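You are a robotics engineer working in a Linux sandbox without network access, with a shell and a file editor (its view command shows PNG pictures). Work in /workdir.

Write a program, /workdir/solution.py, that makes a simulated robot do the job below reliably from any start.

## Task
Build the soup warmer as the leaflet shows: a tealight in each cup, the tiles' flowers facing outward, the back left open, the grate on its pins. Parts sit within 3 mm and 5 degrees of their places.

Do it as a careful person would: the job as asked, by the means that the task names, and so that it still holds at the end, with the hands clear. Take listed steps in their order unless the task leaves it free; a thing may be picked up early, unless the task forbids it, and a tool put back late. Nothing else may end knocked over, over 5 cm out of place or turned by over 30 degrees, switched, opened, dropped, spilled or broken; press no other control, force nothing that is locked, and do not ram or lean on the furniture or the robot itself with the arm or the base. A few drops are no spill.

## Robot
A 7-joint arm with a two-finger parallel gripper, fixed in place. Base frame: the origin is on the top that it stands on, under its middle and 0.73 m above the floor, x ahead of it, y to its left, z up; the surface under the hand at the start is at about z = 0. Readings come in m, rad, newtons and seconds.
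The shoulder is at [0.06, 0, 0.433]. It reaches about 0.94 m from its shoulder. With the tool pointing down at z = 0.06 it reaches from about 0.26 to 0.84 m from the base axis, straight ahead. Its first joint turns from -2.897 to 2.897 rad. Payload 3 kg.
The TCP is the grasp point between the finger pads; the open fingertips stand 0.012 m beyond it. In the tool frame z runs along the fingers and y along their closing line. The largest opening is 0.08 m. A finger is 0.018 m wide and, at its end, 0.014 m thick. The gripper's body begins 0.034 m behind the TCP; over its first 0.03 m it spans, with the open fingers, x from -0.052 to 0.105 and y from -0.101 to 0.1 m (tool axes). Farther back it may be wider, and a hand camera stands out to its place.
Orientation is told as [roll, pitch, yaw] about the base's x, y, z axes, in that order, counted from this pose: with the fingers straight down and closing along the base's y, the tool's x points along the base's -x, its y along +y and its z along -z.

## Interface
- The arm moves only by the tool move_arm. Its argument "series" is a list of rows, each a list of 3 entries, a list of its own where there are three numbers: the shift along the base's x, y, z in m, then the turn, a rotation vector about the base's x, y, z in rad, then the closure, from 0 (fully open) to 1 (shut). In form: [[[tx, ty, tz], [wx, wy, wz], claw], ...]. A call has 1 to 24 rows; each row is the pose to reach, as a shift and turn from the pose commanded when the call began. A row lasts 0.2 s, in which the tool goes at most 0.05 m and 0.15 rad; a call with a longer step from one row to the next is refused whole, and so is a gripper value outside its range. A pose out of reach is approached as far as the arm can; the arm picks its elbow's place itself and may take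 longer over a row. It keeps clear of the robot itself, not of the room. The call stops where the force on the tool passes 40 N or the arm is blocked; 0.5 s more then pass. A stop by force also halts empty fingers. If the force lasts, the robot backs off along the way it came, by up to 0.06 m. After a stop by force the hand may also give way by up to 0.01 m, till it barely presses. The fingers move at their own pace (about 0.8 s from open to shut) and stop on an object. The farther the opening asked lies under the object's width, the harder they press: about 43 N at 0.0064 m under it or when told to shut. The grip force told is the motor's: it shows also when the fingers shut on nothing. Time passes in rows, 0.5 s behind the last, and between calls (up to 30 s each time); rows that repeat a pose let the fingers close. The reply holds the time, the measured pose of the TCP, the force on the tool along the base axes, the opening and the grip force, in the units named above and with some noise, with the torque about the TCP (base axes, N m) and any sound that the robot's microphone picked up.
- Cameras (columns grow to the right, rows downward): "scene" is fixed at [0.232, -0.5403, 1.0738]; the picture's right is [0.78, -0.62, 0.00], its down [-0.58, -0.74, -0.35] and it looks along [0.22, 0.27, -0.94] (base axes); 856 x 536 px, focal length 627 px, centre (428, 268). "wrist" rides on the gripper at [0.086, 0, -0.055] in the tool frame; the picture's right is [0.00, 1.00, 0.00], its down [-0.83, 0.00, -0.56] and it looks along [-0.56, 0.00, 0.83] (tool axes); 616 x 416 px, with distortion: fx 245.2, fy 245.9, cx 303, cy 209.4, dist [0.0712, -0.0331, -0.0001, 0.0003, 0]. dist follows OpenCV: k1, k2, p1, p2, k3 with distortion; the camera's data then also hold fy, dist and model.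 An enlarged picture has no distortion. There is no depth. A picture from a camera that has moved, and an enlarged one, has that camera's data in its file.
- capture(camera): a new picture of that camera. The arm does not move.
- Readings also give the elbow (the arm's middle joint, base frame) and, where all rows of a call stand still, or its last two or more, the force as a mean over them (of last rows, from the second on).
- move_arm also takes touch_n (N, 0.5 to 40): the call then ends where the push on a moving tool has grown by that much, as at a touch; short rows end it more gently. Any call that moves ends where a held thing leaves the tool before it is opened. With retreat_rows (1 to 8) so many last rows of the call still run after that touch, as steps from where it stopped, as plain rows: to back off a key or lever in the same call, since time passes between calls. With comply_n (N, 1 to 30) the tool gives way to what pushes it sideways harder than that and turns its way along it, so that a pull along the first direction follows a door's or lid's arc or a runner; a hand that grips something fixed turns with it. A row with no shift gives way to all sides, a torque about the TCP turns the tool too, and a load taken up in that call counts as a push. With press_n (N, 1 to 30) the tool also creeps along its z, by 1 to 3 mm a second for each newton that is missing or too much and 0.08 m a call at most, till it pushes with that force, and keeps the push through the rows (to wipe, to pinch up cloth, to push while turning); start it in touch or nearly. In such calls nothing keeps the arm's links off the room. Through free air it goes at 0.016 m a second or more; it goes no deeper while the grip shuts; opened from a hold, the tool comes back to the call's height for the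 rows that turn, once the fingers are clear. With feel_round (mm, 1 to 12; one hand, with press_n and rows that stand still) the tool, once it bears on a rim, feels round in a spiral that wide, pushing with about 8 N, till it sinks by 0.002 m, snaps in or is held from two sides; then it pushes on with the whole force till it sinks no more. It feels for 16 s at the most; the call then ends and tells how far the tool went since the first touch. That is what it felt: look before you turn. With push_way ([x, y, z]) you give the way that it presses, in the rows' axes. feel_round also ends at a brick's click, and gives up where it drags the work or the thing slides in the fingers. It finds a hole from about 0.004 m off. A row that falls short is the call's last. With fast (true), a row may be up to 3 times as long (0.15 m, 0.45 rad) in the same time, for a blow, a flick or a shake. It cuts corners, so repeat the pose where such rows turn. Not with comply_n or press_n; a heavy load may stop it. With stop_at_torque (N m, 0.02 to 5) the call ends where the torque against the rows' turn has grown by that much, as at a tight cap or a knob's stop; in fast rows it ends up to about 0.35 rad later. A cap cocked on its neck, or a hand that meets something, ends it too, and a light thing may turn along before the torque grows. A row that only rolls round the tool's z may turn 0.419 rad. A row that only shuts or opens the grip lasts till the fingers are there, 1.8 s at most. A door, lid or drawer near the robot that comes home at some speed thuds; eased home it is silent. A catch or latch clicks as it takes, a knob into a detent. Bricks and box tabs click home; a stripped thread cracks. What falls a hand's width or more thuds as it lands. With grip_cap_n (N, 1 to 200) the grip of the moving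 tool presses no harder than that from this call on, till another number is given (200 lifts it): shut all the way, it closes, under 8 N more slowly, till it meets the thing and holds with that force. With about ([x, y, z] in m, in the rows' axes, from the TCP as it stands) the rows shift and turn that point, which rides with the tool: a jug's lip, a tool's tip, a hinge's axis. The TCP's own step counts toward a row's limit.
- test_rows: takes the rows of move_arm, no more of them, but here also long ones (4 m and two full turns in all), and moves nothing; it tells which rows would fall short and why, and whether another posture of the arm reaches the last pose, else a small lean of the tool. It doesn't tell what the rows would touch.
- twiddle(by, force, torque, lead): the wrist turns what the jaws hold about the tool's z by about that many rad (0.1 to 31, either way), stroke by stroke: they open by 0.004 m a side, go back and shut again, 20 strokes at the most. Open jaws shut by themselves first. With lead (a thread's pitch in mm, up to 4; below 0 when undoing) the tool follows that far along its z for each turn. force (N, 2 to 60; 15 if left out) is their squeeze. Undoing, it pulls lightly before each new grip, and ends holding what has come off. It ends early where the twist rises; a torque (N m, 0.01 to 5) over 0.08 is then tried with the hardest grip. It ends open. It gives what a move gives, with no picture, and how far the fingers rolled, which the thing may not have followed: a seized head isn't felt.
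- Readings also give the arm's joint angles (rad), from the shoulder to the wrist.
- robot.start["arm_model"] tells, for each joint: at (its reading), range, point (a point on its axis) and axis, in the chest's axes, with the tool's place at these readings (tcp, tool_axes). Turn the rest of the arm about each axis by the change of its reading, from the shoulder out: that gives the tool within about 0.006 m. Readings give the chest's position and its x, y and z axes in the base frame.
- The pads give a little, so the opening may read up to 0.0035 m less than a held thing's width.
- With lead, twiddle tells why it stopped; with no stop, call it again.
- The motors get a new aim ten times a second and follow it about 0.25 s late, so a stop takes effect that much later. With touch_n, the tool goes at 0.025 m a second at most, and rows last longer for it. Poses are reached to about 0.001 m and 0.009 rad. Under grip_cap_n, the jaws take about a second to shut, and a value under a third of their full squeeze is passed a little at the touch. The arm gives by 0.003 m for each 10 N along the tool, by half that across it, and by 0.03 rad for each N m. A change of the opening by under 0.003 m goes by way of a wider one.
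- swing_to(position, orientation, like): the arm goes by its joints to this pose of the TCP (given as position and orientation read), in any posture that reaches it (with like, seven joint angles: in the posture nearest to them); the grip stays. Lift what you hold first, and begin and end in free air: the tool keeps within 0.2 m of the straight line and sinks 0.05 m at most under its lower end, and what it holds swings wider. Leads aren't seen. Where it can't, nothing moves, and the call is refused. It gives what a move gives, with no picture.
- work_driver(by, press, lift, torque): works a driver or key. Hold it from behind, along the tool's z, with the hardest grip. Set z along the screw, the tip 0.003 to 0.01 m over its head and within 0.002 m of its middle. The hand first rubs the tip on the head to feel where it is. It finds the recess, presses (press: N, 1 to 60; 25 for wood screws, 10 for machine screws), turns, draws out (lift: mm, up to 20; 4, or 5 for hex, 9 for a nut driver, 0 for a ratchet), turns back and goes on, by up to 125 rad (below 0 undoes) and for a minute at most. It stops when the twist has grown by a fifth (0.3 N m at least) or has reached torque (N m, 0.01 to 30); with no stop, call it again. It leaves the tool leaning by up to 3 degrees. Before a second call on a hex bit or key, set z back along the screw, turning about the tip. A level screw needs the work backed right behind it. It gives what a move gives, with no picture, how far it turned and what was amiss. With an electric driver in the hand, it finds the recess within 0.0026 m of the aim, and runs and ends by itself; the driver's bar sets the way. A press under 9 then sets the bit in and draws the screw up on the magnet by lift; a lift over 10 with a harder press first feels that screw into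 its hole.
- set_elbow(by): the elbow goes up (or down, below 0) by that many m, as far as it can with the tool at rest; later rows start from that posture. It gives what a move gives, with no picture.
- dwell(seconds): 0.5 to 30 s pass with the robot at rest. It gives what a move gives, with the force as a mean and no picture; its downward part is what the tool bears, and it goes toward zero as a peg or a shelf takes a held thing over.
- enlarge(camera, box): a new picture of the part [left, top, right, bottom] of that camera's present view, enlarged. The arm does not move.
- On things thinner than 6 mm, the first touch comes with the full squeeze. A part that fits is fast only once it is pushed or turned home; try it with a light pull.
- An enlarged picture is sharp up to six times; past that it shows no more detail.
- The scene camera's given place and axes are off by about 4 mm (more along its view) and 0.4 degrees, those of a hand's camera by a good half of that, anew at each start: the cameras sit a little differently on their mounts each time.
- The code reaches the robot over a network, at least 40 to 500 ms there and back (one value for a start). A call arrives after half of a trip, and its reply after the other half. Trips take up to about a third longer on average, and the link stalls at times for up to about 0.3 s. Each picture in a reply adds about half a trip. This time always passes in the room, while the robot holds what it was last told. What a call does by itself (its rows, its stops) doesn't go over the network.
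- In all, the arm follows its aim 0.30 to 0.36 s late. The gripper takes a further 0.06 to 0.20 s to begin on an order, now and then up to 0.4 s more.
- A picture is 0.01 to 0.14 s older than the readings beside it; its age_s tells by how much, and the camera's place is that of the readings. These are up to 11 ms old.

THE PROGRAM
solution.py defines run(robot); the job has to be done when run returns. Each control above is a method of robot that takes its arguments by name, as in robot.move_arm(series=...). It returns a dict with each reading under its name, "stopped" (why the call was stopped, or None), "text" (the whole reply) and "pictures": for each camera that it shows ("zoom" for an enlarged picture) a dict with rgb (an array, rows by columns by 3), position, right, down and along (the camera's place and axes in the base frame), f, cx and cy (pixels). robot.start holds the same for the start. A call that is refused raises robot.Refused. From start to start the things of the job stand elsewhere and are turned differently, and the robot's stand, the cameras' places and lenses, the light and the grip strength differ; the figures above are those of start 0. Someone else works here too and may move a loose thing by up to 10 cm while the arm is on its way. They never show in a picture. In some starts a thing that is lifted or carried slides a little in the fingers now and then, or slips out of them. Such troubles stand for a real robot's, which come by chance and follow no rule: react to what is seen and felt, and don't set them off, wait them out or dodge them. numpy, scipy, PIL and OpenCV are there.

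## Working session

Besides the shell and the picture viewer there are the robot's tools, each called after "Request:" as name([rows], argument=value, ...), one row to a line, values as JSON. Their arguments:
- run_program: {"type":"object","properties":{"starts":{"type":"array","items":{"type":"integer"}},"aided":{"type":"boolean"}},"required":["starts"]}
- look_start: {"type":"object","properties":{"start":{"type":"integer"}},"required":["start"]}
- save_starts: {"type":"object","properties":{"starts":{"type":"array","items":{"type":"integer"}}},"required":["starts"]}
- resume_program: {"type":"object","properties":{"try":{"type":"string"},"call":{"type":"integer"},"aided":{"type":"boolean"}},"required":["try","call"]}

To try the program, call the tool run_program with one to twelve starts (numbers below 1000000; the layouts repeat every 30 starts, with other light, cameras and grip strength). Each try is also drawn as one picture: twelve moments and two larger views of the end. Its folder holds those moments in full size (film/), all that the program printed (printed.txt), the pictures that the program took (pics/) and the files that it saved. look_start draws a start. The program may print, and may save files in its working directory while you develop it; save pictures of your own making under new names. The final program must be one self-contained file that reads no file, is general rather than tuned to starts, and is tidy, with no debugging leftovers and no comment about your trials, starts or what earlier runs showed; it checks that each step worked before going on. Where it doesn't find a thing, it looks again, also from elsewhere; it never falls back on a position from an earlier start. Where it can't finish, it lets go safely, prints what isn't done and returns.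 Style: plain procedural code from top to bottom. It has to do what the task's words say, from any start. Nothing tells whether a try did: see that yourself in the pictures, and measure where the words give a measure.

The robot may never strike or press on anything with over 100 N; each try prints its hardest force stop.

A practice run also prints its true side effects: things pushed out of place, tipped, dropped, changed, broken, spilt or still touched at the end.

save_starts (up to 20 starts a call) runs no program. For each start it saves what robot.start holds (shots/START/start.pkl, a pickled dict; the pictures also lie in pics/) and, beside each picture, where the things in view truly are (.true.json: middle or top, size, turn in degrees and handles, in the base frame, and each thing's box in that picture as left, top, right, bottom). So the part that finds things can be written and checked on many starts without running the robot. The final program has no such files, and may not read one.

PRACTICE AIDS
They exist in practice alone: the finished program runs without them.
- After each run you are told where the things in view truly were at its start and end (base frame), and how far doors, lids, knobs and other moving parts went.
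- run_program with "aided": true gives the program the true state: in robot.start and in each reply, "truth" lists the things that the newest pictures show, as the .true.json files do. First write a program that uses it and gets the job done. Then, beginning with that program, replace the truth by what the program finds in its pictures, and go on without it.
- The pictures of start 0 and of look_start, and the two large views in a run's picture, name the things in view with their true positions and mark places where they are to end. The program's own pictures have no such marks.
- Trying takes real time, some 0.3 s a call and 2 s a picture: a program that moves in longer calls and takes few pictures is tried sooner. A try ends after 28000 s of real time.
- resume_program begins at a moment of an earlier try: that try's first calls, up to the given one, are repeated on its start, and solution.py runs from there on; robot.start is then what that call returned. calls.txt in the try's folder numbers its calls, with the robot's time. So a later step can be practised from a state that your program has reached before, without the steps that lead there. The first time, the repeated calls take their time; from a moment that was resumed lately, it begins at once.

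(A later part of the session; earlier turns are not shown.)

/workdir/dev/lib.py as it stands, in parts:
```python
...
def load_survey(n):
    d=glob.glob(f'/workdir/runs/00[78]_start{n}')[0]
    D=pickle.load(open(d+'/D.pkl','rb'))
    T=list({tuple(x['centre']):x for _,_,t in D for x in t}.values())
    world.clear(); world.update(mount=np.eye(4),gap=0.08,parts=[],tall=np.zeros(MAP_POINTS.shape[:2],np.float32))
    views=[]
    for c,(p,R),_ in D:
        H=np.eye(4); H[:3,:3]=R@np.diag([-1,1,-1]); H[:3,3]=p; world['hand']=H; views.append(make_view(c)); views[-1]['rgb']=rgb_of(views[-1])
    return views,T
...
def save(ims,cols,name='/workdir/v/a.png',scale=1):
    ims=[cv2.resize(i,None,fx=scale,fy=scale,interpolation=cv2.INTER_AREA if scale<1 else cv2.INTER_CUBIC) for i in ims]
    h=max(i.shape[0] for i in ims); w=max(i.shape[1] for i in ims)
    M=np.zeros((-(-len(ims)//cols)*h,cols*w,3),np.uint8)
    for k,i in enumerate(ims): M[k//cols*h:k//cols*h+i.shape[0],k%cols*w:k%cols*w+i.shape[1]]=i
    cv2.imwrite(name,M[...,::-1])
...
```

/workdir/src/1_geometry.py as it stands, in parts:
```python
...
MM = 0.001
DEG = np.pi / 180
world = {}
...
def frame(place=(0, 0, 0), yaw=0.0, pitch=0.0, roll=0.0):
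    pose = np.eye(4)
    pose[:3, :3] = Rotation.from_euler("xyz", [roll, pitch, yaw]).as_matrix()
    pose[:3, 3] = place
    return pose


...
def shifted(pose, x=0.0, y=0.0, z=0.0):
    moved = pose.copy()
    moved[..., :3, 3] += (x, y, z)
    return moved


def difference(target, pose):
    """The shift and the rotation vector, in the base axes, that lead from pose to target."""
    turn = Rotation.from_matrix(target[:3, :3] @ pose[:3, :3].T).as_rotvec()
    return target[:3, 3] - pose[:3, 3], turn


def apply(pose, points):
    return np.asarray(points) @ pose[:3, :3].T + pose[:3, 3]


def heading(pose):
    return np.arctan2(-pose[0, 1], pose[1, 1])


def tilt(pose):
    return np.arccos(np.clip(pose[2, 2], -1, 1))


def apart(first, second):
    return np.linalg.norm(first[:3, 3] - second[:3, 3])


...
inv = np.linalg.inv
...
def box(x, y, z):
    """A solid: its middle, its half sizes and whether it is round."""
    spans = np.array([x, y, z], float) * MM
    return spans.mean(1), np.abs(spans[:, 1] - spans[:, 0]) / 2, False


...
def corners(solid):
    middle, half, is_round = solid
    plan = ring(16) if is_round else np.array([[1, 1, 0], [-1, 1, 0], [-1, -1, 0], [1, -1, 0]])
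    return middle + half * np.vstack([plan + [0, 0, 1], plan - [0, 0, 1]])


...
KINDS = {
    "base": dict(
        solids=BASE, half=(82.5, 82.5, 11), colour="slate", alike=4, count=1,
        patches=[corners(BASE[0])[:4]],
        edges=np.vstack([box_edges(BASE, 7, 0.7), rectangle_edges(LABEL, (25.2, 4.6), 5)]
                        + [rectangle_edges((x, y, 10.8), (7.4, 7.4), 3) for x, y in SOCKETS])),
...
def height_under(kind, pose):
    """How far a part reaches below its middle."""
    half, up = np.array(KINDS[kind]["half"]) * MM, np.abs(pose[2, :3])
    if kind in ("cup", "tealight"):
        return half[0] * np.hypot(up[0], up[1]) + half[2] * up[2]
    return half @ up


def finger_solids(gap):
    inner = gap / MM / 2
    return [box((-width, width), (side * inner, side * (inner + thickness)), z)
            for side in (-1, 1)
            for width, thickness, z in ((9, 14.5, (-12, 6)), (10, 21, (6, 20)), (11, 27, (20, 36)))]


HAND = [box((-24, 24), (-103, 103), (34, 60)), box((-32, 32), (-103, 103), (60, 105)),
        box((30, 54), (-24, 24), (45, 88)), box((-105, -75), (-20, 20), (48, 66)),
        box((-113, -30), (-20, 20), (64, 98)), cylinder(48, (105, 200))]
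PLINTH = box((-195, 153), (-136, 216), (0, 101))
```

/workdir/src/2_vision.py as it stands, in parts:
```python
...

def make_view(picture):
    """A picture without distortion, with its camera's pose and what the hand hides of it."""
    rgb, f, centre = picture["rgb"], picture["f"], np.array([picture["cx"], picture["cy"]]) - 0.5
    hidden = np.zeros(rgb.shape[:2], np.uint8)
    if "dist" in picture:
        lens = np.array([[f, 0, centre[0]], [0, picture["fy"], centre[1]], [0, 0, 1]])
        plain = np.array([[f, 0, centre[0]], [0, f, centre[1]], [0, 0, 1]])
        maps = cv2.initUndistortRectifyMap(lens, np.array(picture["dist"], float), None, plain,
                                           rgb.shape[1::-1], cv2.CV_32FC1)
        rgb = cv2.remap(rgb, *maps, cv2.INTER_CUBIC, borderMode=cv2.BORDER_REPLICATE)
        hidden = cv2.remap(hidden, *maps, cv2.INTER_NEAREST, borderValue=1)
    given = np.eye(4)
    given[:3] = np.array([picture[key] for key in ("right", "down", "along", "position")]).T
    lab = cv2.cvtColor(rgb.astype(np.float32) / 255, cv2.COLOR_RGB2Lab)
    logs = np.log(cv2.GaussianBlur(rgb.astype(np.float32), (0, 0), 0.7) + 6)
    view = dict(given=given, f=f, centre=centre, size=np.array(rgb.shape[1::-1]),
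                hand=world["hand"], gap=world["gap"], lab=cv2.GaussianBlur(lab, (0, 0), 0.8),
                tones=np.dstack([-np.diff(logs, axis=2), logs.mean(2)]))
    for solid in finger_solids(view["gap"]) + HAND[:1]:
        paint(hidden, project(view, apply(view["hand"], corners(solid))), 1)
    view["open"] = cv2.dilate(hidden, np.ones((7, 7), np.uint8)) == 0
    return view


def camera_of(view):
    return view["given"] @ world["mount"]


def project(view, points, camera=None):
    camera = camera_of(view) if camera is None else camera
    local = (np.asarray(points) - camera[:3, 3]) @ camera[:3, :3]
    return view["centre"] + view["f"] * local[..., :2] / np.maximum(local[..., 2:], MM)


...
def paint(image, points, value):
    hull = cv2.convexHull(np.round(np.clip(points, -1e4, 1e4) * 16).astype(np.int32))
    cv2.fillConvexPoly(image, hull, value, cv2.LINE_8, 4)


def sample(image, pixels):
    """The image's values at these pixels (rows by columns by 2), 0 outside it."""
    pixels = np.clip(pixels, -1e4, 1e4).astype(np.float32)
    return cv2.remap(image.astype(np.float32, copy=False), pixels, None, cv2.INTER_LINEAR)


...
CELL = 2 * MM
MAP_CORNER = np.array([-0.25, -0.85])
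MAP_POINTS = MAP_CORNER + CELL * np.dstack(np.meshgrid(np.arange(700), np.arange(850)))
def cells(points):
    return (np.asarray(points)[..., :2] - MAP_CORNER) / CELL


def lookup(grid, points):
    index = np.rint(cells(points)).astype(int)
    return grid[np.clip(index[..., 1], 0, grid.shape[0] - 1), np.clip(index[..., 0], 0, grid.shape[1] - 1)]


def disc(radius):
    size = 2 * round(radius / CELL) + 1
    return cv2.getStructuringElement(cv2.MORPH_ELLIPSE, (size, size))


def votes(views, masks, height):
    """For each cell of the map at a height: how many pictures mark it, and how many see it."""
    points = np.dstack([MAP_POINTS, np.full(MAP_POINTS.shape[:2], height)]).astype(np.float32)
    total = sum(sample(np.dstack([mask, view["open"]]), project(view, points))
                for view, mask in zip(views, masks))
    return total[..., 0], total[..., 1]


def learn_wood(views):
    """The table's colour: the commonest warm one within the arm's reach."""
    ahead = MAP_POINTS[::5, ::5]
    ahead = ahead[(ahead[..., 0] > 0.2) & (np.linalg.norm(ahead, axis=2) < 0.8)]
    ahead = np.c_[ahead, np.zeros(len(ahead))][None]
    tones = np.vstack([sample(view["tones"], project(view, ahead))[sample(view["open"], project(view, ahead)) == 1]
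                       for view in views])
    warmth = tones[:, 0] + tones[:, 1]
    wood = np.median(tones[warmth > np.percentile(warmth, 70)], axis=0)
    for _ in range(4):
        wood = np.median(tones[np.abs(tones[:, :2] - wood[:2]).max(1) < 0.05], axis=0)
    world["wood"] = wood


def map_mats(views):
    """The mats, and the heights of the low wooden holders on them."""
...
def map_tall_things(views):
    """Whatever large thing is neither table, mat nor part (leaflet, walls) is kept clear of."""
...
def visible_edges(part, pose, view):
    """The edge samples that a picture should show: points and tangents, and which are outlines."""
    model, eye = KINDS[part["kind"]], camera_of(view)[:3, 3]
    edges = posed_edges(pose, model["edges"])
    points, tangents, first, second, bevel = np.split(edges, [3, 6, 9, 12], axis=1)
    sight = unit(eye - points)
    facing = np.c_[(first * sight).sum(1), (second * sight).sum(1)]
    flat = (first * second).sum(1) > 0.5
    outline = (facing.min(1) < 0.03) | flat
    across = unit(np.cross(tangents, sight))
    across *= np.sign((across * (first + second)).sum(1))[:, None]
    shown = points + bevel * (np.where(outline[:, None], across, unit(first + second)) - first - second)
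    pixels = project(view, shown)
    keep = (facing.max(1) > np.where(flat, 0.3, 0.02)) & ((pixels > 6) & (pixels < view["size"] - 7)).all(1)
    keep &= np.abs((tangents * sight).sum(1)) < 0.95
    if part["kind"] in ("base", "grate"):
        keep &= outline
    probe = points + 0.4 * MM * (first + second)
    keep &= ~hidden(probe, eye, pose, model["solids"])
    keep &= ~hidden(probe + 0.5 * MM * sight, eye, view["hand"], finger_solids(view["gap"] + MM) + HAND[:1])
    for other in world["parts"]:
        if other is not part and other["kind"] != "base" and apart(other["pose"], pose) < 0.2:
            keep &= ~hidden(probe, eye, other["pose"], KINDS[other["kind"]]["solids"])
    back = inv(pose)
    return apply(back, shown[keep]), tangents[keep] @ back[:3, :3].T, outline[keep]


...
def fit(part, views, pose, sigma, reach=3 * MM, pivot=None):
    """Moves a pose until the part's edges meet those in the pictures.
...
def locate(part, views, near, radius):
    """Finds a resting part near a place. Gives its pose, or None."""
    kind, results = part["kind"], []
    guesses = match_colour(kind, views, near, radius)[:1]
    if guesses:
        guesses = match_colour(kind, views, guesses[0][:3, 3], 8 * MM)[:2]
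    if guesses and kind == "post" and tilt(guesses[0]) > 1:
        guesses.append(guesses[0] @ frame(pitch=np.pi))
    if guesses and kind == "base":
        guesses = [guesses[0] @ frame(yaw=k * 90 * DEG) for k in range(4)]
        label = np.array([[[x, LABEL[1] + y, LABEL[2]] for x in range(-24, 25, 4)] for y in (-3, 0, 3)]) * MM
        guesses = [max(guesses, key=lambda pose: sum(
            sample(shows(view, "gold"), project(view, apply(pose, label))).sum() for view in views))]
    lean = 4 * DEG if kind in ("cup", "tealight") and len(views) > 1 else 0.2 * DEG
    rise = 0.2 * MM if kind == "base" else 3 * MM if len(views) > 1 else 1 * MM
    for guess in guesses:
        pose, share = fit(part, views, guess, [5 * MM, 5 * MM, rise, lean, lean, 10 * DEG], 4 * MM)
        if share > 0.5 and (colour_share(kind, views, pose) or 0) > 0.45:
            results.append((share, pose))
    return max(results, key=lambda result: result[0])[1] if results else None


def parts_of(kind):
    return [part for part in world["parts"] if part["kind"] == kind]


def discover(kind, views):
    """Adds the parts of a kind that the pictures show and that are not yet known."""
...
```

```bash
cd /workdir && cat > src/3_arm.py <<'EOF'


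# ---------------------------------------------------------------- the arm

def learn_arm(start):
    model, chest = start["arm_model"], np.array(start["chest position"])
    hand = frame(chest + model["tcp"])
    hand[:3, :3] = np.array(model["tool_axes"]).T * [-1, 1, -1]
    world["arm"] = dict(at=np.array(model["at"]), range=np.array(model["range"]), hand=hand,
                        axes=np.array(model["axis"]), points=chest + model["point"])


def arm_chain(joints):
    """For rows of joint angles: the hand's poses, and the joints' axes and places."""
    arm = world["arm"]
    pose, axes, points = np.tile(np.eye(4), (len(joints), 1, 1)), [], []
    for angles, axis, point in zip((joints - arm["at"]).T, arm["axes"], arm["points"]):
        axes.append(pose[:, :3, :3] @ axis)
        points.append(pose[:, :3, :3] @ point + pose[:, :3, 3])
        turn = np.tile(np.eye(4), (len(joints), 1, 1))
        turn[:, :3, :3] = Rotation.from_rotvec(np.outer(angles, axis)).as_matrix()
        turn[:, :3, 3] = point - turn[:, :3, :3] @ point
        pose = pose @ turn
    return pose @ arm["hand"], np.stack(axes, 1), np.stack(points, 1)


def polar(poses):
    """Bearing and distance from the shoulder, and the hand's twist against that bearing."""
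    offset = poses[..., :2, 3] - world["arm"]["points"][0, :2]
    bearing = np.arctan2(offset[..., 1], offset[..., 0])
    middle = -world["arm"]["range"][6].mean()
    twist = (heading(poses) - bearing - middle + np.pi) % (2 * np.pi) - np.pi + middle
    return bearing, np.linalg.norm(offset, axis=-1), twist


def postures(poses):
    """Joint angles for hand poses, and how near the arm is to its limits (inf: out of reach)."""
    low, high = world["arm"]["range"].T
    bearing, _, twist = polar(poses)
    joints = np.tile([0, 0.4, 0, 2.0, 0, 0.7, 0], (len(poses), 1))
    joints[:, 0], joints[:, 6] = bearing, -twist
    for count in range(36):
        hands, axes, points = arm_chain(joints)
        turn = Rotation.from_matrix(poses[:, :3, :3] @ hands[:, :3, :3].transpose(0, 2, 1)).as_rotvec()
        miss = np.c_[poses[:, :3, 3] - hands[:, :3, 3], 0.3 * turn]
        slopes = np.dstack([np.cross(axes, hands[:, None, :3, 3] - points), 0.3 * axes])
        drift = -0.1 * joints * [0, 0, 1, 0, 1, 0, 0] * (count < 24)
        rest = miss - (slopes * drift[..., None]).sum(1)
        damped = slopes.transpose(0, 2, 1) @ slopes + 4e-4 * np.eye(6)
        step = (slopes @ np.linalg.solve(damped, rest[..., None]))[..., 0] + drift
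        step /= np.maximum(1, np.abs(step).max(1, keepdims=True) / 0.4)
        joints = np.clip(joints + step, low + [0, 0, 0, 0.4, 0, 0, 0], high)
    spare = np.minimum(joints - low - [0, 0, 0, 0.4, 0, 0, 0], high - joints)
    strain = (np.maximum(0.4 - spare, 0) ** 2).sum(1) * 12 + 0.1 * joints[:, 4] ** 2
    reached = (np.linalg.norm(miss, axis=1) < MM) & (spare.min(1) > 0.06)
    return joints, np.where(reached, strain, np.inf)


def note(reply):
    """Takes in the readings of a reply."""
    world["hand"] = frame(reply["position"], *reply["orientation"][::-1])
    world["gap"] = reply["finger_gap"]
    if world["held"]:
        world["held"]["pose"] = world["hand"] @ world["hold"]
    return reply


def rows_to(poses):
    return [[*(part.tolist() for part in difference(pose, world["hand"])), world["claw"]] for pose in poses]


def follow(waypoints, stride=40 * MM, settle=2, **options):
    """Moves the hand through poses in short rows. Tells why it stopped early, or gives None."""
    poses, last = [], world["hand"]
    for waypoint in waypoints:
        shift, turn = difference(waypoint, last)
        count = int(max(np.linalg.norm(shift) / stride, np.linalg.norm(turn) / 0.12)) + 1
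        for share in np.arange(1, count + 1) / count:
            poses.append(shifted(turned(last, share * turn), *share * shift))
        last = waypoint
    while poses:
        batch, poses = poses[:20], poses[20:]
        series = rows_to(batch + batch[-1:] * (0 if poses else settle))
        stopped = note(world["robot"].move_arm(series=series, **options))["stopped"]
        if stopped or apart(world["hand"], batch[-1]) > 8 * MM:
            return stopped or "fell short"
    return None


def settle_at(pose, tolerance=0.25 * MM):
    """Corrects a pose that is nearly reached until the readings agree with it."""
    for _ in range(6):
        shift, turn = difference(pose, world["hand"])
        if np.linalg.norm(shift * [1, 1, 0.4]) < tolerance and np.linalg.norm(turn) < tolerance / 0.07:
            break
        if follow([pose], 10 * MM):
            break


def set_gap(width, **options):
    world["claw"] = float(np.clip(1 - width / 0.08, 0, 1))
    note(world["robot"].move_arm(series=rows_to([world["hand"]] * 3), **options))


def in_reach(waypoints):
    """Asks the robot whether the hand can go through these poses."""
    series = rows_to([waypoints[k] for k in np.unique(np.linspace(0, len(waypoints) - 1, 24).round().astype(int))])
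    return "would fall short" not in world["robot"].test_rows(series=series)


# ---------------------------------------------------------------- keeping clear

def surface_points(solids, spacing):
    points = []
    for middle, half, is_round in solids:
        counts = np.ceil(2 * half / spacing).astype(int) + 1
        grid = np.stack(np.meshgrid(*[np.linspace(-1, 1, count) for count in counts]), -1).reshape(-1, 3)
        grid = grid[np.abs(grid).max(1) > 0.999]
        if is_round:
            grid[:, :2] /= np.maximum(1, np.linalg.norm(grid[:, :2], axis=1, keepdims=True))
        points.append(middle + half * grid)
    return np.vstack(points)


def height_map(without=None):
    """The height of what stands on the table, but for one part."""
    heights = np.zeros_like(world["ground"])
    bodies = [corners(PLINTH)] + [apply(part["pose"], corners(solid)) for part in world["parts"]
                                  if part is not without for solid in KINDS[part["kind"]]["solids"]]
    for body in sorted(bodies, key=lambda body: body[:, 2].max()):
        paint(heights, cells(body), float(body[:, 2].max()))
    return np.maximum.reduce([heights, world["ground"], world["holders"], world["tall"]])


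def headroom(heights, poses, points):
    """For each pose, how far the lowest of these points is above the map."""
    placed = points @ poses[:, :3, :3].transpose(0, 2, 1) + poses[:, None, :3, 3]
    return (placed[..., 2] - lookup(heights, placed)).min(1)


def crowding(heights, poses, gap):
    """How close the hand comes to things at these poses (inf: it would touch them)."""
    fingers, body = surface_points(finger_solids(gap), 7 * MM), surface_points(HAND, 14 * MM)
    cost = np.zeros(len(poses))
    for margin, penalty in ((2, np.inf), (4, 2.0), (8, 0.6), (16, 0.15)):
        live = np.isfinite(cost)
        close = headroom(cv2.dilate(heights, disc(margin * MM)), poses[live], fingers) < 0.8 * MM
        close |= headroom(cv2.dilate(heights, disc((margin + 4) * MM)), poses[live], body) < (2 + margin / 2) * MM
        cost[live] += np.where(close, penalty, 0)
    return cost


def pose_costs(heights, poses, gap):
    """How awkward these hand poses are for the arm and for what stands around (inf: impossible)."""
    cost = crowding(heights, poses, gap) + 2 * tilt(poses) ** 2
    live = np.isfinite(cost)
    if live.any():
        joints, strain = postures(poses[live])
        elbow, wrist, flange = arm_chain(joints)[2][:, [3, 5, 6]].transpose(1, 0, 2)
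        links = np.stack([wrist + (elbow - wrist) * share for share in (0, 0.2, 0.4, 0.6)], 1)
        room = (links[..., 2] - lookup(cv2.dilate(heights, disc(60 * MM)), links)).min(1)
        cost[live] += np.where(room > 70 * MM, strain, np.inf)
    return cost


def route(start, goal, load=None, hold=None):
    """Waypoints that lead up from start, across above everything on the way, and down to goal."""
    ends = np.array([start, goal])
    _, radius, twist = polar(ends)
    pitch, roll = Rotation.from_matrix(ends[:, :3, :3]).as_euler("xyz")[:, 1::-1].T
    count = int(max(apart(start, goal) / (18 * MM), abs(twist[1] - twist[0]) / 0.055,
                    np.linalg.norm(difference(goal, start)[1]) / 0.055)) // 2 * 2 + 3
    poses = np.linspace(start, goal, count)
    bearing, distance, _ = polar(poses)
    outward = np.maximum(min(0.3, *radius) - distance, 0)
    poses[:, :2, 3] += outward[:, None] * np.c_[np.cos(bearing), np.sin(bearing)]
    angles = np.c_[np.linspace(*roll, count), np.linspace(*pitch, count), bearing + np.linspace(*twist, count)]
    poses[:, :3, :3] = Rotation.from_euler("xyz", angles).as_matrix()
    points = surface_points(finger_solids(0.08) + HAND, 20 * MM)
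    if load:
        points = np.vstack([points, apply(hold, surface_points(KINDS[load["kind"]]["solids"], 20 * MM))])
    heights = np.maximum(cv2.dilate(height_map(load), disc(20 * MM)), 85 * MM)
    needed = poses[:, 2, 3] - headroom(heights, poses, points) + 12 * MM
    level = np.minimum(np.maximum.accumulate(needed), np.maximum.accumulate(needed[::-1])[::-1])
    poses[:, 2, 3] = ndimage.maximum_filter1d(np.maximum(level, poses[:, 2, 3]), 5 if needed.max() > 0.25 else 1)
    return [*poses[::2], goal]


def travel(goal):
    """Goes to a pose above the table. Tells whether the hand is there."""
    return follow(route(world["hand"], goal, world["held"], world["hold"]), settle=3) is None


# ---------------------------------------------------------------- looking

def look():
    return make_view(world["robot"].capture(camera="wrist")["pictures"]["wrist"])


def look_closely(points):
    """An enlarged picture of the part of the view that holds these points."""
    lens = world["lens"]
    pixels = project(lens, points, world["hand"] @ inv(lens["hand_in_camera"]) @ world["mount"])
    low, high = np.clip(pixels.min(0), 0, lens["size"]), np.clip(pixels.max(0), 0, lens["size"])
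    size = lens["size"] * np.clip(((high - low + 24) / lens["size"]).max(), 1 / 6, 0.95)
    corner = np.clip((low + high - size) / 2, 0, lens["size"] - size)
    area = [int(value) for value in (*corner, *(corner + size))]
    return make_view(world["robot"].enlarge(camera="wrist", box=area)["pictures"]["zoom"])


def viewpoint(target, bearing, slope, distance):
    """The hand's pose that sets the camera a distance from a target, looking down at a slope."""
    sight = frame(yaw=bearing, pitch=slope)[:3, 0]
    hand = frame(yaw=bearing, pitch=slope - 62 * DEG)
    eye = inv(world["lens"]["hand_in_camera"])[:3, 3]
    return shifted(hand, *(target - distance * sight - hand[:3, :3] @ eye))


def look_from(target, bearing, slope, distance):
    """Goes to the easiest of the viewpoints near the one asked for. Tells whether it got there."""
    changes = [(turn, tip, more) for turn in (0, -15, 15, -30, 30) for tip in (0, -12, 12) for more in (0, 0.04)]
    poses = np.array([viewpoint(target, bearing + turn * DEG, slope + tip * DEG, distance + more)
                      for turn, tip, more in changes])
    heights = np.maximum(height_map(world["held"]), 90 * MM)
    cost = pose_costs(heights, poses, 0.08) + np.abs(changes) @ [0.02, 0.04, 10]
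    for best in np.argsort(cost)[:3]:
        if np.isfinite(cost[best]) and in_reach(route(world["hand"], poses[best])):
            return travel(poses[best])
    return False
EOF
python3 - <<'EOF'
s=open('/workdir/src/1_geometry.py').read()
s=s.replace('''def heading(pose):
    return np.arctan2(-pose[0, 1], pose[1, 1])


def tilt(pose):
    return np.arccos(np.clip(pose[2, 2], -1, 1))
''','''def heading(pose):
    return np.arctan2(-pose[..., 0, 1], pose[..., 1, 1])


def tilt(pose):
    return np.arccos(np.clip(pose[..., 2, 2], -1, 1))
''')
s=s.replace('''def difference(target''','''def turned(pose, turn):
    """A pose turned on the spot by a rotation vector in the base axes."""
    moved = pose.copy()
    moved[:3, :3] = Rotation.from_rotvec(turn).as_matrix() @ pose[:3, :3]
    return moved


def difference(target''')
open('/workdir/src/1_geometry.py','w').write(s)
s=open('/workdir/src/2_vision.py').read()
old=s[s.index("def make_view"):s.index("def camera_of")]
new='''def given_camera(picture):
    pose = np.eye(4)
    pose[:3] = np.array([picture[key] for key in ("right", "down", "along", "position")]).T
    pose[:3, :3] = Rotation.from_matrix(pose[:3, :3]).as_matrix()
    return pose


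def learn_lens(picture):
    world["lens"] = dict(f=picture["f"], centre=np.array([picture["cx"], picture["cy"]]),
                         size=np.array(picture["rgb"].shape[1::-1]),
                         hand_in_camera=inv(given_camera(picture)) @ world["hand"])


def make_view(picture):
    """A picture without distortion, with its camera's pose and the pixels that show the table."""
    rgb, f, centre = picture["rgb"], picture["f"], np.array([picture["cx"], picture["cy"]]) - 0.5
    covered = np.zeros(rgb.shape[:2], np.uint8)
    if "dist" in picture:
        lens = np.array([[f, 0, centre[0]], [0, picture["fy"], centre[1]], [0, 0, 1]])
        plain = np.array([[f, 0, centre[0]], [0, f, centre[1]], [0, 0, 1]])
        maps = cv2.initUndistortRectifyMap(lens, np.array(picture["dist"], float), None, plain,
                                           rgb.shape[1::-1], cv2.CV_32FC1)
        rgb = cv2.remap(rgb, *maps, cv2.INTER_CUBIC, borderMode=cv2.BORDER_REPLICATE)
        covered = cv2.remap(covered, *maps, cv2.INTER_NEAREST, borderValue=1)
    given = given_camera(picture)
    lab = cv2.cvtColor(rgb.astype(np.float32) / 255, cv2.COLOR_RGB2Lab)
    logs = np.log(cv2.GaussianBlur(rgb.astype(np.float32), (0, 0), 0.7) + 6)
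    view = dict(given=given, f=f, centre=centre, size=np.array(rgb.shape[1::-1]), gap=world["gap"],
                hand=given @ world["lens"]["hand_in_camera"], lab=cv2.GaussianBlur(lab, (0, 0), 0.8),
                tones=np.dstack([-np.diff(logs, axis=2), logs.mean(2)]))
    for solid in ROBOT:
        paint_solid(covered, view, np.eye(4), solid)
    view["inside"] = cv2.dilate(covered, np.ones((5, 5), np.uint8)) == 0
    for solid in finger_solids(view["gap"]) + HAND[:1]:
        paint_solid(covered, view, view["hand"], solid)
    if world["held"]:
        for solid in KINDS[world["held"]["kind"]]["solids"]:
            paint_solid(covered, view, world["held"]["pose"], solid)
    view["open"] = cv2.dilate(covered, np.ones((7, 7), np.uint8)) == 0
    return view


'''
s=s.replace(old,new)
s=s.replace('''def sample(image''','''def paint_solid(image, view, pose, solid):
    """Paints what a solid covers in a picture; what lies behind the camera is cut off."""
    camera, points = camera_of(view), apply(pose, corners(solid))
    depth = (points - camera[:3, 3]) @ camera[:3, 2] - 20 * MM
    front, back = depth > 0, depth <= 0
    if front.any():
        share = depth[front, None] / (depth[front, None] - depth[back])
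        cuts = points[front, None] + share[..., None] * (points[back] - points[front, None])
        paint(image, project(view, np.vstack([points[front], cuts.reshape(-1, 3)])), 1)


def sample(image''')
old=s[s.index("def votes"):s.index("def learn_wood")]
new='''def map_to_picture(view, height):
    """The homography from the cells of the map, at a height, to a picture's pixels."""
    lens = np.array([[view["f"], 0, view["centre"][0]], [0, view["f"], view["centre"][1]], [0, 0, 1]])
    plane = np.array([[CELL, 0, MAP_CORNER[0]], [0, CELL, MAP_CORNER[1]], [0, 0, height], [0, 0, 1]])
    return lens @ inv(camera_of(view))[:3] @ plane


def votes(views, masks, height):
    """For each cell of the map at a height: how many pictures mark it, and how many see it."""
    total = 0
    for view, mask in zip(views, masks):
        total += cv2.warpPerspective(np.dstack([mask, view["open"]]).astype(np.float32),
                                     map_to_picture(view, height), MAP_POINTS.shape[1::-1],
                                     flags=cv2.INTER_LINEAR | cv2.WARP_INVERSE_MAP)
    return total[..., 0], total[..., 1]


def cover_tall_things(view):
    """Leaves out of a picture what may be the leaflet with its drawings, or lies off the table."""
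    for height in np.arange(20 * MM, min(0.28, camera_of(view)[2, 3] - 20 * MM), 30 * MM):
        view["open"] &= cv2.warpPerspective(world["tall"], map_to_picture(view, height), tuple(view["size"])) <= height
    return view


'''
s=s.replace(old,new)
s=s.replace('''    keep &= np.abs((tangents * sight).sum(1)) < 0.95
''','''    keep &= (np.abs((tangents * sight).sum(1)) < 0.95) & (sample(view["inside"], pixels[None])[0] > 0.99)
''')
open('/workdir/src/2_vision.py','w').write(s)
s=open('/workdir/src/1_geometry.py').read()
s+='ROBOT = [box((-195, 153), (-136, 216), (68, 101)), box((-70, 160), (-100, 100), (101, 330))]\n'
open('/workdir/src/1_geometry.py','w').write(s)
EOF
cat > /tmp/t.py <<'EOF'
exec(open('/workdir/dev/lib.py').read())
s=pickle.load(open('/workdir/shots/0/start.pkl','rb')); learn_arm(s)
print(world['arm']['hand'].round(3).tolist())
for n in (3,15,24):
    r=pickle.load(open(f'/workdir/shots/{n}/start.pkl','rb'))
    print(arm_chain(np.array([r['joint angles']]))[0][0,:3,3]*1000,r['position'])
P=np.array([frame((x,0,0.06),pitch=p*DEG) for p in (0,-15,-30,20) for x in (.2,.24,.26,.28,.3,.5,.78,.8,.82,.84,.86,.88,.9)])
t0=time.time(); j,c=postures(P); print(time.time()-t0); print(c.reshape(4,-1))
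EOF
python3 /tmp/t.py
```

```text
[[1.0, -0.0, -0.0, 0.264], [0.0, 1.0, -0.0, -0.442], [-0.0, 0.0, 1.0, 0.268], [0.0, 0.0, 0.0, 1.0]]
[443.8 146.3 251. ] [0.4443, 0.1461, 0.2516]
[481.2 -62.8 288.5] [0.4808, -0.0628, 0.2887]
[126.6 407.1 262.4] [0.1265, 0.407, 0.2622]
0.09783029556274414
[[inf inf inf inf inf 0.  0.  0.  0.  0.3 inf inf inf]
 [inf inf inf inf inf 0.5 0.  0.  0.  0.  0.  0.2 inf]
 [inf inf inf inf inf inf 0.  0.  0.  0.  0.  0.  0.1]
 [inf inf 1.2 0.9 0.6 0.  inf inf inf inf inf inf inf]]
```

```bash
cd /workdir && python3 - <<'EOF'
s=open('src/3_arm.py').read()
s=s.replace("(spare.min(1) > 0.06)","(spare.min(1) > 0.02)")
s=s.replace("cv2.dilate(heights, disc(60 * MM))","cv2.dilate(heights, np.ones((55, 55), np.uint8))")
s=s.replace('''        elbow, wrist, flange = arm_chain(joints)[2][:, [3, 5, 6]].transpose(1, 0, 2)''','''        elbow, wrist = arm_chain(joints)[2][:, [3, 5]].transpose(1, 0, 2)''')
s=s.replace('''    return make_view(world["robot"].capture(camera="wrist")["pictures"]["wrist"])''','''    return cover_tall_things(make_view(world["robot"].capture(camera="wrist")["pictures"]["wrist"]))''')
open('src/3_arm.py','w').write(s)
EOF
cat > src/4_plan.py <<'EOF'


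# ---------------------------------------------------------------- choosing grips

# For each kind: its width between the fingers, the opening to come and go with, how deep it enters
# its seat, and how far above its seat it may be let go (all in mm).
HANDLING = {
    "cup": dict(width=44.4, gap=58, depth=4, drop=0),
    "tealight": dict(width=38, gap=52, depth=8.5, drop=3),
    "post": dict(width=20, gap=36, depth=11, drop=0),
    "tile": dict(width=4, gap=22, depth=54, drop=0),
    "grate": dict(width=8, gap=19, depth=8, drop=0),
}
SLOTS = {
    "cup": [frame((x * MM, y * MM, 16 * MM)) for x, y in RECESSES],
    "tealight": [frame((x * MM, y * MM, 24.5 * MM)) for x, y in RECESSES],
    "post": [frame((x * MM, y * MM, 36.5 * MM)) for x, y in SOCKETS],
    "tile": [frame(yaw=yaw * DEG) @ frame((0, -65 * MM, 36 * MM)) for yaw in (0, 90, -90)],
    "grate": [frame((0, 0, 69.5 * MM))],
}


def grip_at(height, pitch, depth, yaw=0):
    """The hand's pose on a part: the pads meet its axis at a height, this far from their tips."""
    return frame((0, 0, height * MM), yaw * DEG, pitch * DEG) @ frame((0, 0, (12 - depth) * MM))


def grips(kind):
    leans = np.array([0, 10, -10, 18, -18, 26, -26])
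    corner = 5 * np.cos(leans * DEG) + 9 * np.abs(np.sin(leans * DEG))
    if kind == "cup":
        return [grip_at(low - 2.5, lean, 5) for lean, low in zip(leans, corner)]
    if kind == "tealight":
        return [grip_at(low - 1, lean, 5) for lean, low in zip(leans, corner)]
    if kind == "post":
        steep = [side * lean for side in (1, -1) for lean in (35, 42, 48, 56, 64, 70, 80, 90)]
        return [grip_at(15, lean, 6) for lean in leans] + [grip_at(12, lean, 2) for lean in steep]
    if kind == "tile":
        return [grip_at(10, lean, 6, yaw) for lean in leans for yaw in (0, 180)]
    return [grip_at(low - 5, lean, 5, 90) for lean, low in zip(leans, corner)]


def alike(kind, pose):
    count = KINDS[kind]["alike"]
    return [pose @ frame(yaw=k * 2 * np.pi / count) for k in range(count)]


def hand_options(part, poses, holds, lift=0.0):
    """Hand poses (by grip and part pose) with their costs."""
    hands = shifted(np.array(poses)[None] @ np.array(holds)[:, None], z=lift)
    costs = pose_costs(height_map(part), hands.reshape(-1, 4, 4), HANDLING[part["kind"]]["gap"] * MM)
    return hands, costs.reshape(hands.shape[:2])


def plan_moves(part, targets):
    """Ways to take a part to one of the targets, the best first: cost, grip and hand poses."""
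    kind, holds = part["kind"], grips(part["kind"])
    picks, pick_costs = hand_options(part, alike(kind, part["pose"]), holds)
    usable = np.isfinite(pick_costs).any(1)
    if not usable.any():
        return []
    picks, pick_costs, holds = picks[usable], pick_costs[usable], np.array(holds)[usable]
    ends = [pose for target in targets for pose in alike(kind, target)]
    places, place_costs = hand_options(part, ends, holds, HANDLING[kind]["drop"] * MM)
    twists = np.abs(polar(picks)[2][:, :, None] - polar(places)[2][:, None])
    costs = pick_costs[:, :, None] + place_costs[:, None] + 0.04 * twists
    plans = []
    while len(plans) < 6 and np.isfinite(costs.min()):
        grip, pick, place = np.unravel_index(costs.argmin(), costs.shape)
        plans.append(dict(cost=costs.min(), part=part, grip=inv(part["pose"]) @ picks[grip, pick],
                          place=places[grip, place], target=place // KINDS[kind]["alike"]))
        costs[grip, pick] += 0.7
        costs[grip, :, place] += 0.7
    return plans


def free_spots(part):
    """Poses in which a part can be set down on the open table, to be gripped anew."""
    taken = cv2.dilate((height_map(part) > 0).astype(np.uint8), disc(2 * MM))
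    room = cv2.distanceTransform(1 - taken, cv2.DIST_L2, 5) * CELL
    offset = MAP_POINTS - world["arm"]["points"][0, :2]
    score = np.minimum(room, 0.13) - 0.25 * np.abs(np.linalg.norm(offset, axis=2) - 0.5)
    score -= 0.03 * np.linalg.norm(MAP_POINTS - part["pose"][:2, 3], axis=2)
    spot = np.unravel_index(score.argmax(), score.shape)
    bearing = np.arctan2(*offset[spot][::-1])
    poses = [frame(yaw=bearing)]
    if part["kind"] == "post":
        poses += [frame(yaw=bearing + turn * DEG, pitch=-90 * DEG) for turn in (0, 35, -35)]
    return [shifted(pose, *MAP_POINTS[spot], height_under(part["kind"], pose)) for pose in poses]
EOF
cat > dev/tplan.py <<'EOF'
exec(open('/workdir/dev/lib.py').read())
def truth_world(n):
    s=pickle.load(open(f'/workdir/shots/{n}/start.pkl','rb'))
    T={}
    for f in glob.glob(f'/workdir/shots/{n}/pics/*.true.json'):
        for t in json.load(open(f))['things']: T[tuple(t['centre'])]=t
    Z=np.zeros(MAP_POINTS.shape[:2],np.float32)
    world.clear(); world.update(mount=np.eye(4),gap=0.08,parts=[],tall=Z.copy(),ground=Z.copy(),holders=Z.copy(),held=None,hold=None)
    learn_arm(s); return list(T.values())
if __name__=='__main__':
    for n in (17,24,6):
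        for t in truth_world(n):
            if 'tile' not in t['name'] and 'tea' not in t['name']: print(n,t['name'],t['centre'],t['size'],t['yaw'],t['tilt'])
EOF
python3 dev/tplan.py | grep -v cup
```

```text
17 warmer base [0.38, 0.3, 0.011] [0.165, 0.165, 0.022] 0.0 0
17 grooved post [0.816, 0.152, 0.037] [0.02, 0.02, 0.073] -178.0 0
17 grooved post [0.688, 0.481, 0.037] [0.02, 0.02, 0.073] 133.0 0
17 grooved post [0.171, 0.12, 0.01] [0.02, 0.02, 0.073] 167.0 90
17 grooved post [0.268, 0.146, 0.037] [0.02, 0.02, 0.073] 69.0 0
17 pot grate [0.085, 0.355, 0.021] [0.148, 0.148, 0.009] -2.0 0
17 leaflet [0.18, 0.572, 0.133] [0.42, 0.193, 0.265] 0.0 0
17 parts board [0.074, 0.31, 0.011] [0.27, 0.28, 0.021] -2.0 0
24 warmer base [0.38, 0.3, 0.011] [0.165, 0.165, 0.022] 0.0 0
24 grooved post [0.587, 0.138, 0.037] [0.02, 0.02, 0.073] 17.0 0
24 grooved post [0.837, 0.303, 0.037] [0.02, 0.02, 0.073] 153.0 0
24 grooved post [0.008, 0.355, 0.045] [0.02, 0.02, 0.073] 141.0 0
24 grooved post [0.186, 0.123, 0.01] [0.02, 0.02, 0.073] 122.0 90
24 pot grate [0.115, 0.36, 0.021] [0.148, 0.148, 0.009] 0.0 0
24 leaflet [0.164, 0.57, 0.133] [0.42, 0.193, 0.265] 0.0 0
24 parts board [0.105, 0.315, 0.011] [0.27, 0.28, 0.021] 0.0 0
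6 warmer base [0.552, -0.127, 0.011] [0.165, 0.165, 0.022] -45.0 0
6 grooved post [0.581, -0.27, 0.037] [0.02, 0.02, 0.073] -77.0 0
6 grooved post [0.752, -0.047, 0.037] [0.02, 0.02, 0.073] -124.0 0
6 grooved post [0.373, -0.145, 0.037] [0.02, 0.02, 0.073] -42.0 0
6 grooved post [0.426, -0.101, 0.037] [0.02, 0.02, 0.073] -52.0 0
6 pot grate [0.376, 0.13, 0.021] [0.148, 0.148, 0.009] -45.0 0
6 leaflet [0.602, 0.207, 0.133] [0.42, 0.193, 0.265] -45.0 0
6 parts board [0.337, 0.105, 0.011] [0.27, 0.28, 0.021] -45.0 0
```

```bash
cd /workdir && python3 - <<'EOF'
s=open('dev/lib.py').read()
s=s.replace("world.update(mount=np.eye(4),gap=0.08,parts=[],tall","world.update(mount=np.eye(4),gap=0.08,held=None,hold=None,parts=[],tall")
s=s.replace("    views=[]\n","    views=[]; st=pickle.load(open(f'/workdir/shots/{n}/start.pkl','rb')); note(st); learn_arm(st); learn_lens(st['pictures']['wrist'])\n")
open('dev/lib.py','w').write(s)
s=open('src/2_vision.py').read()
s=s.replace('''        if share > 0.5 and (colour_share''','''        if share > (0.25 if kind == "base" else 0.5) and (colour_share''')
open('src/2_vision.py','w').write(s)
EOF
cat > dev/tsurvey.py <<'EOF'
exec(open('/workdir/dev/lib.py').read())
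def report(T):
    o=''
    for p in world['parts']:
        t=min([t for t in T if p['kind'] in t['name']],key=lambda t:np.linalg.norm(t['centre']-p['pose'][:3,3]))
        per=360 if p['kind']=='base' else 360/KINDS[p['kind']]['alike']
        e=np.round((p['pose'][:3,3]-t['centre'])*1000).astype(int)
        o+=' %s%d,%d,%d'%(p['kind'][:2],*e)+('' if per==15 else '/%d'%((heading(p['pose'])/DEG-t['yaw']+per/2)%per-per/2))+('L' if tilt(p['pose'])>1 else '')
    return o
def map_image():
    im=np.dstack([world['ground']*20000,world['holders']*12000,world['tall']*400]).astype(np.uint8)
    for p in world['parts']:
        for s in KINDS[p['kind']]['solids']: paint(im,cells(apply(p['pose'],corners(s))),(255,255,255))
    cv2.polylines(im,[cells(corners(PLINTH)[:4]).astype(np.int32)],True,(255,255,0),2)
    return cv2.resize(im[::-1],None,fx=.6,fy=.6,interpolation=cv2.INTER_AREA)
if __name__=='__main__':
  ims=[]
  for n in [int(a) for a in sys.argv[1:]] or (0,9,12,13,14,17,21,24):
    views,T=load_survey(n); t0=time.time()
    learn_wood(views); map_mats(views)
    discover('base',views)
    b=parts_of('base')[0]
    b['pose'],s=fit(b,views,b['pose'],[5e-3,5e-3,2e-4,1e-3,1e-3,.1]+[.002]*3+[.005]*3,4e-3)
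    map_tall_things(views); t1=time.time()
    views=[cover_tall_things(v) for v in views]
    for k in ('grate','post','cup','tile','tealight'): discover(k,views)
    print(n,len(world['parts']),'%.1f %.1fs'%(t1-t0,time.time()-t1),world['mount'][:3,3]*1000,'%.2f'%s,report(T))
    ims.append(map_image()); pickle.dump(world,open(f'/tmp/w{n}.pkl','wb'))
  save(ims,4)
EOF
python3 dev/tsurvey.py
```

```text
0 13 1.6 10.4s [-1.7  2.8 -7.2] 0.95  ba1,-1,0/0 gr1,0,-1/0 po0,-2,-1/-44L po1,-3,-3/3 po0,-1,0/2 po1,-1,0/0 cu1,-5,-4 cu2,-2,-1 ti-811,504,-10/-154 ti0,-3,2/3 ti1,-2,1/0 te2,-3,-2 te1,-2,-2
9 13 1.6 13.3s [-0.9  0.9  1.9] 0.96  ba0,1,0/0 gr0,0,-1/0 po0,1,-1/1 po0,1,-1/0 po0,0,-1/-1 po0,0,-2/0 cu2,1,0 cu1,1,1 ti-891,397,-8/94 ti0,1,0/0 ti0,1,1/0 te1,1,0 te0,2,0
12 13 1.6 11.7s [-1.1 -0.3 -6.7] 0.96  ba1,0,0/0 gr1,1,-1/0 po0,0,-1/2 po1,0,-2/-2 po0,0,-1/1 po1,0,-2/1 cu1,1,0 cu1,1,-1 ti1,0,-1/0 ti2,1,-1/0 ti-921,11,-6/108 te1,0,-2 te1,0,-2
13 13 1.5 10.0s [ 0.7 -0.9 -0.1] 0.96  ba0,0,0/0 gr0,0,-1/0 po0,1,-1/0 po0,0,-1/-1 po1,1,-1/2 po-1,0,-1/1 cu1,1,-2 cu0,1,0 ti-939,-115,-10/93 ti1,2,-2/0 ti1,2,-1/0 te0,0,-1 te-1,0,-1
14 12 1.4 10.5s [ 0.4  0.2 -5.2] 0.94  ba0,0,0/0 gr0,0,-2/0 po1,0,-2/0 po2,0,-1/1 po0,0,-2/-2 po1,0,-2/1 cu3,-3,-4 cu1,-2,-1 ti0,0,1/0 ti0,0,-1/0 te0,0,-1 te1,0,-1
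17 11 1.5 13.5s [-1.5  0.5  3.6] 0.95  ba0,0,0/0 po1,-1,-2/-1 po1,0,-2/-2 po0,0,-1/0L po1,-1,-4/2 cu1,-2,0 cu0,-2,0 ti1,0,0/0 ti0,0,1/0 ti0,-1,0/0 te0,0,0
21 12 1.5 12.6s [-0.6  2.5 -3.4] 0.93  ba1,0,0/0 gr2,0,-3/0 po2,0,-2/0 po2,0,-1/-2 po2,-1,-1/-1 po1,0,-2/1 cu3,-1,0 cu4,0,-1 ti2,-1,1/0 ti2,0,4/0 te2,0,0 te2,0,-1
24 9 1.5 17.1s [ 0.7  1.2 -1.5] 0.92  ba1,1,0/0 po1,1,-1/0 po1,1,-1/3 po2,0,-2/0L po25,5,-26/36L cu2,1,-3 cu0,3,2 ti12,9,-14/0 ti1,1,0/0
```

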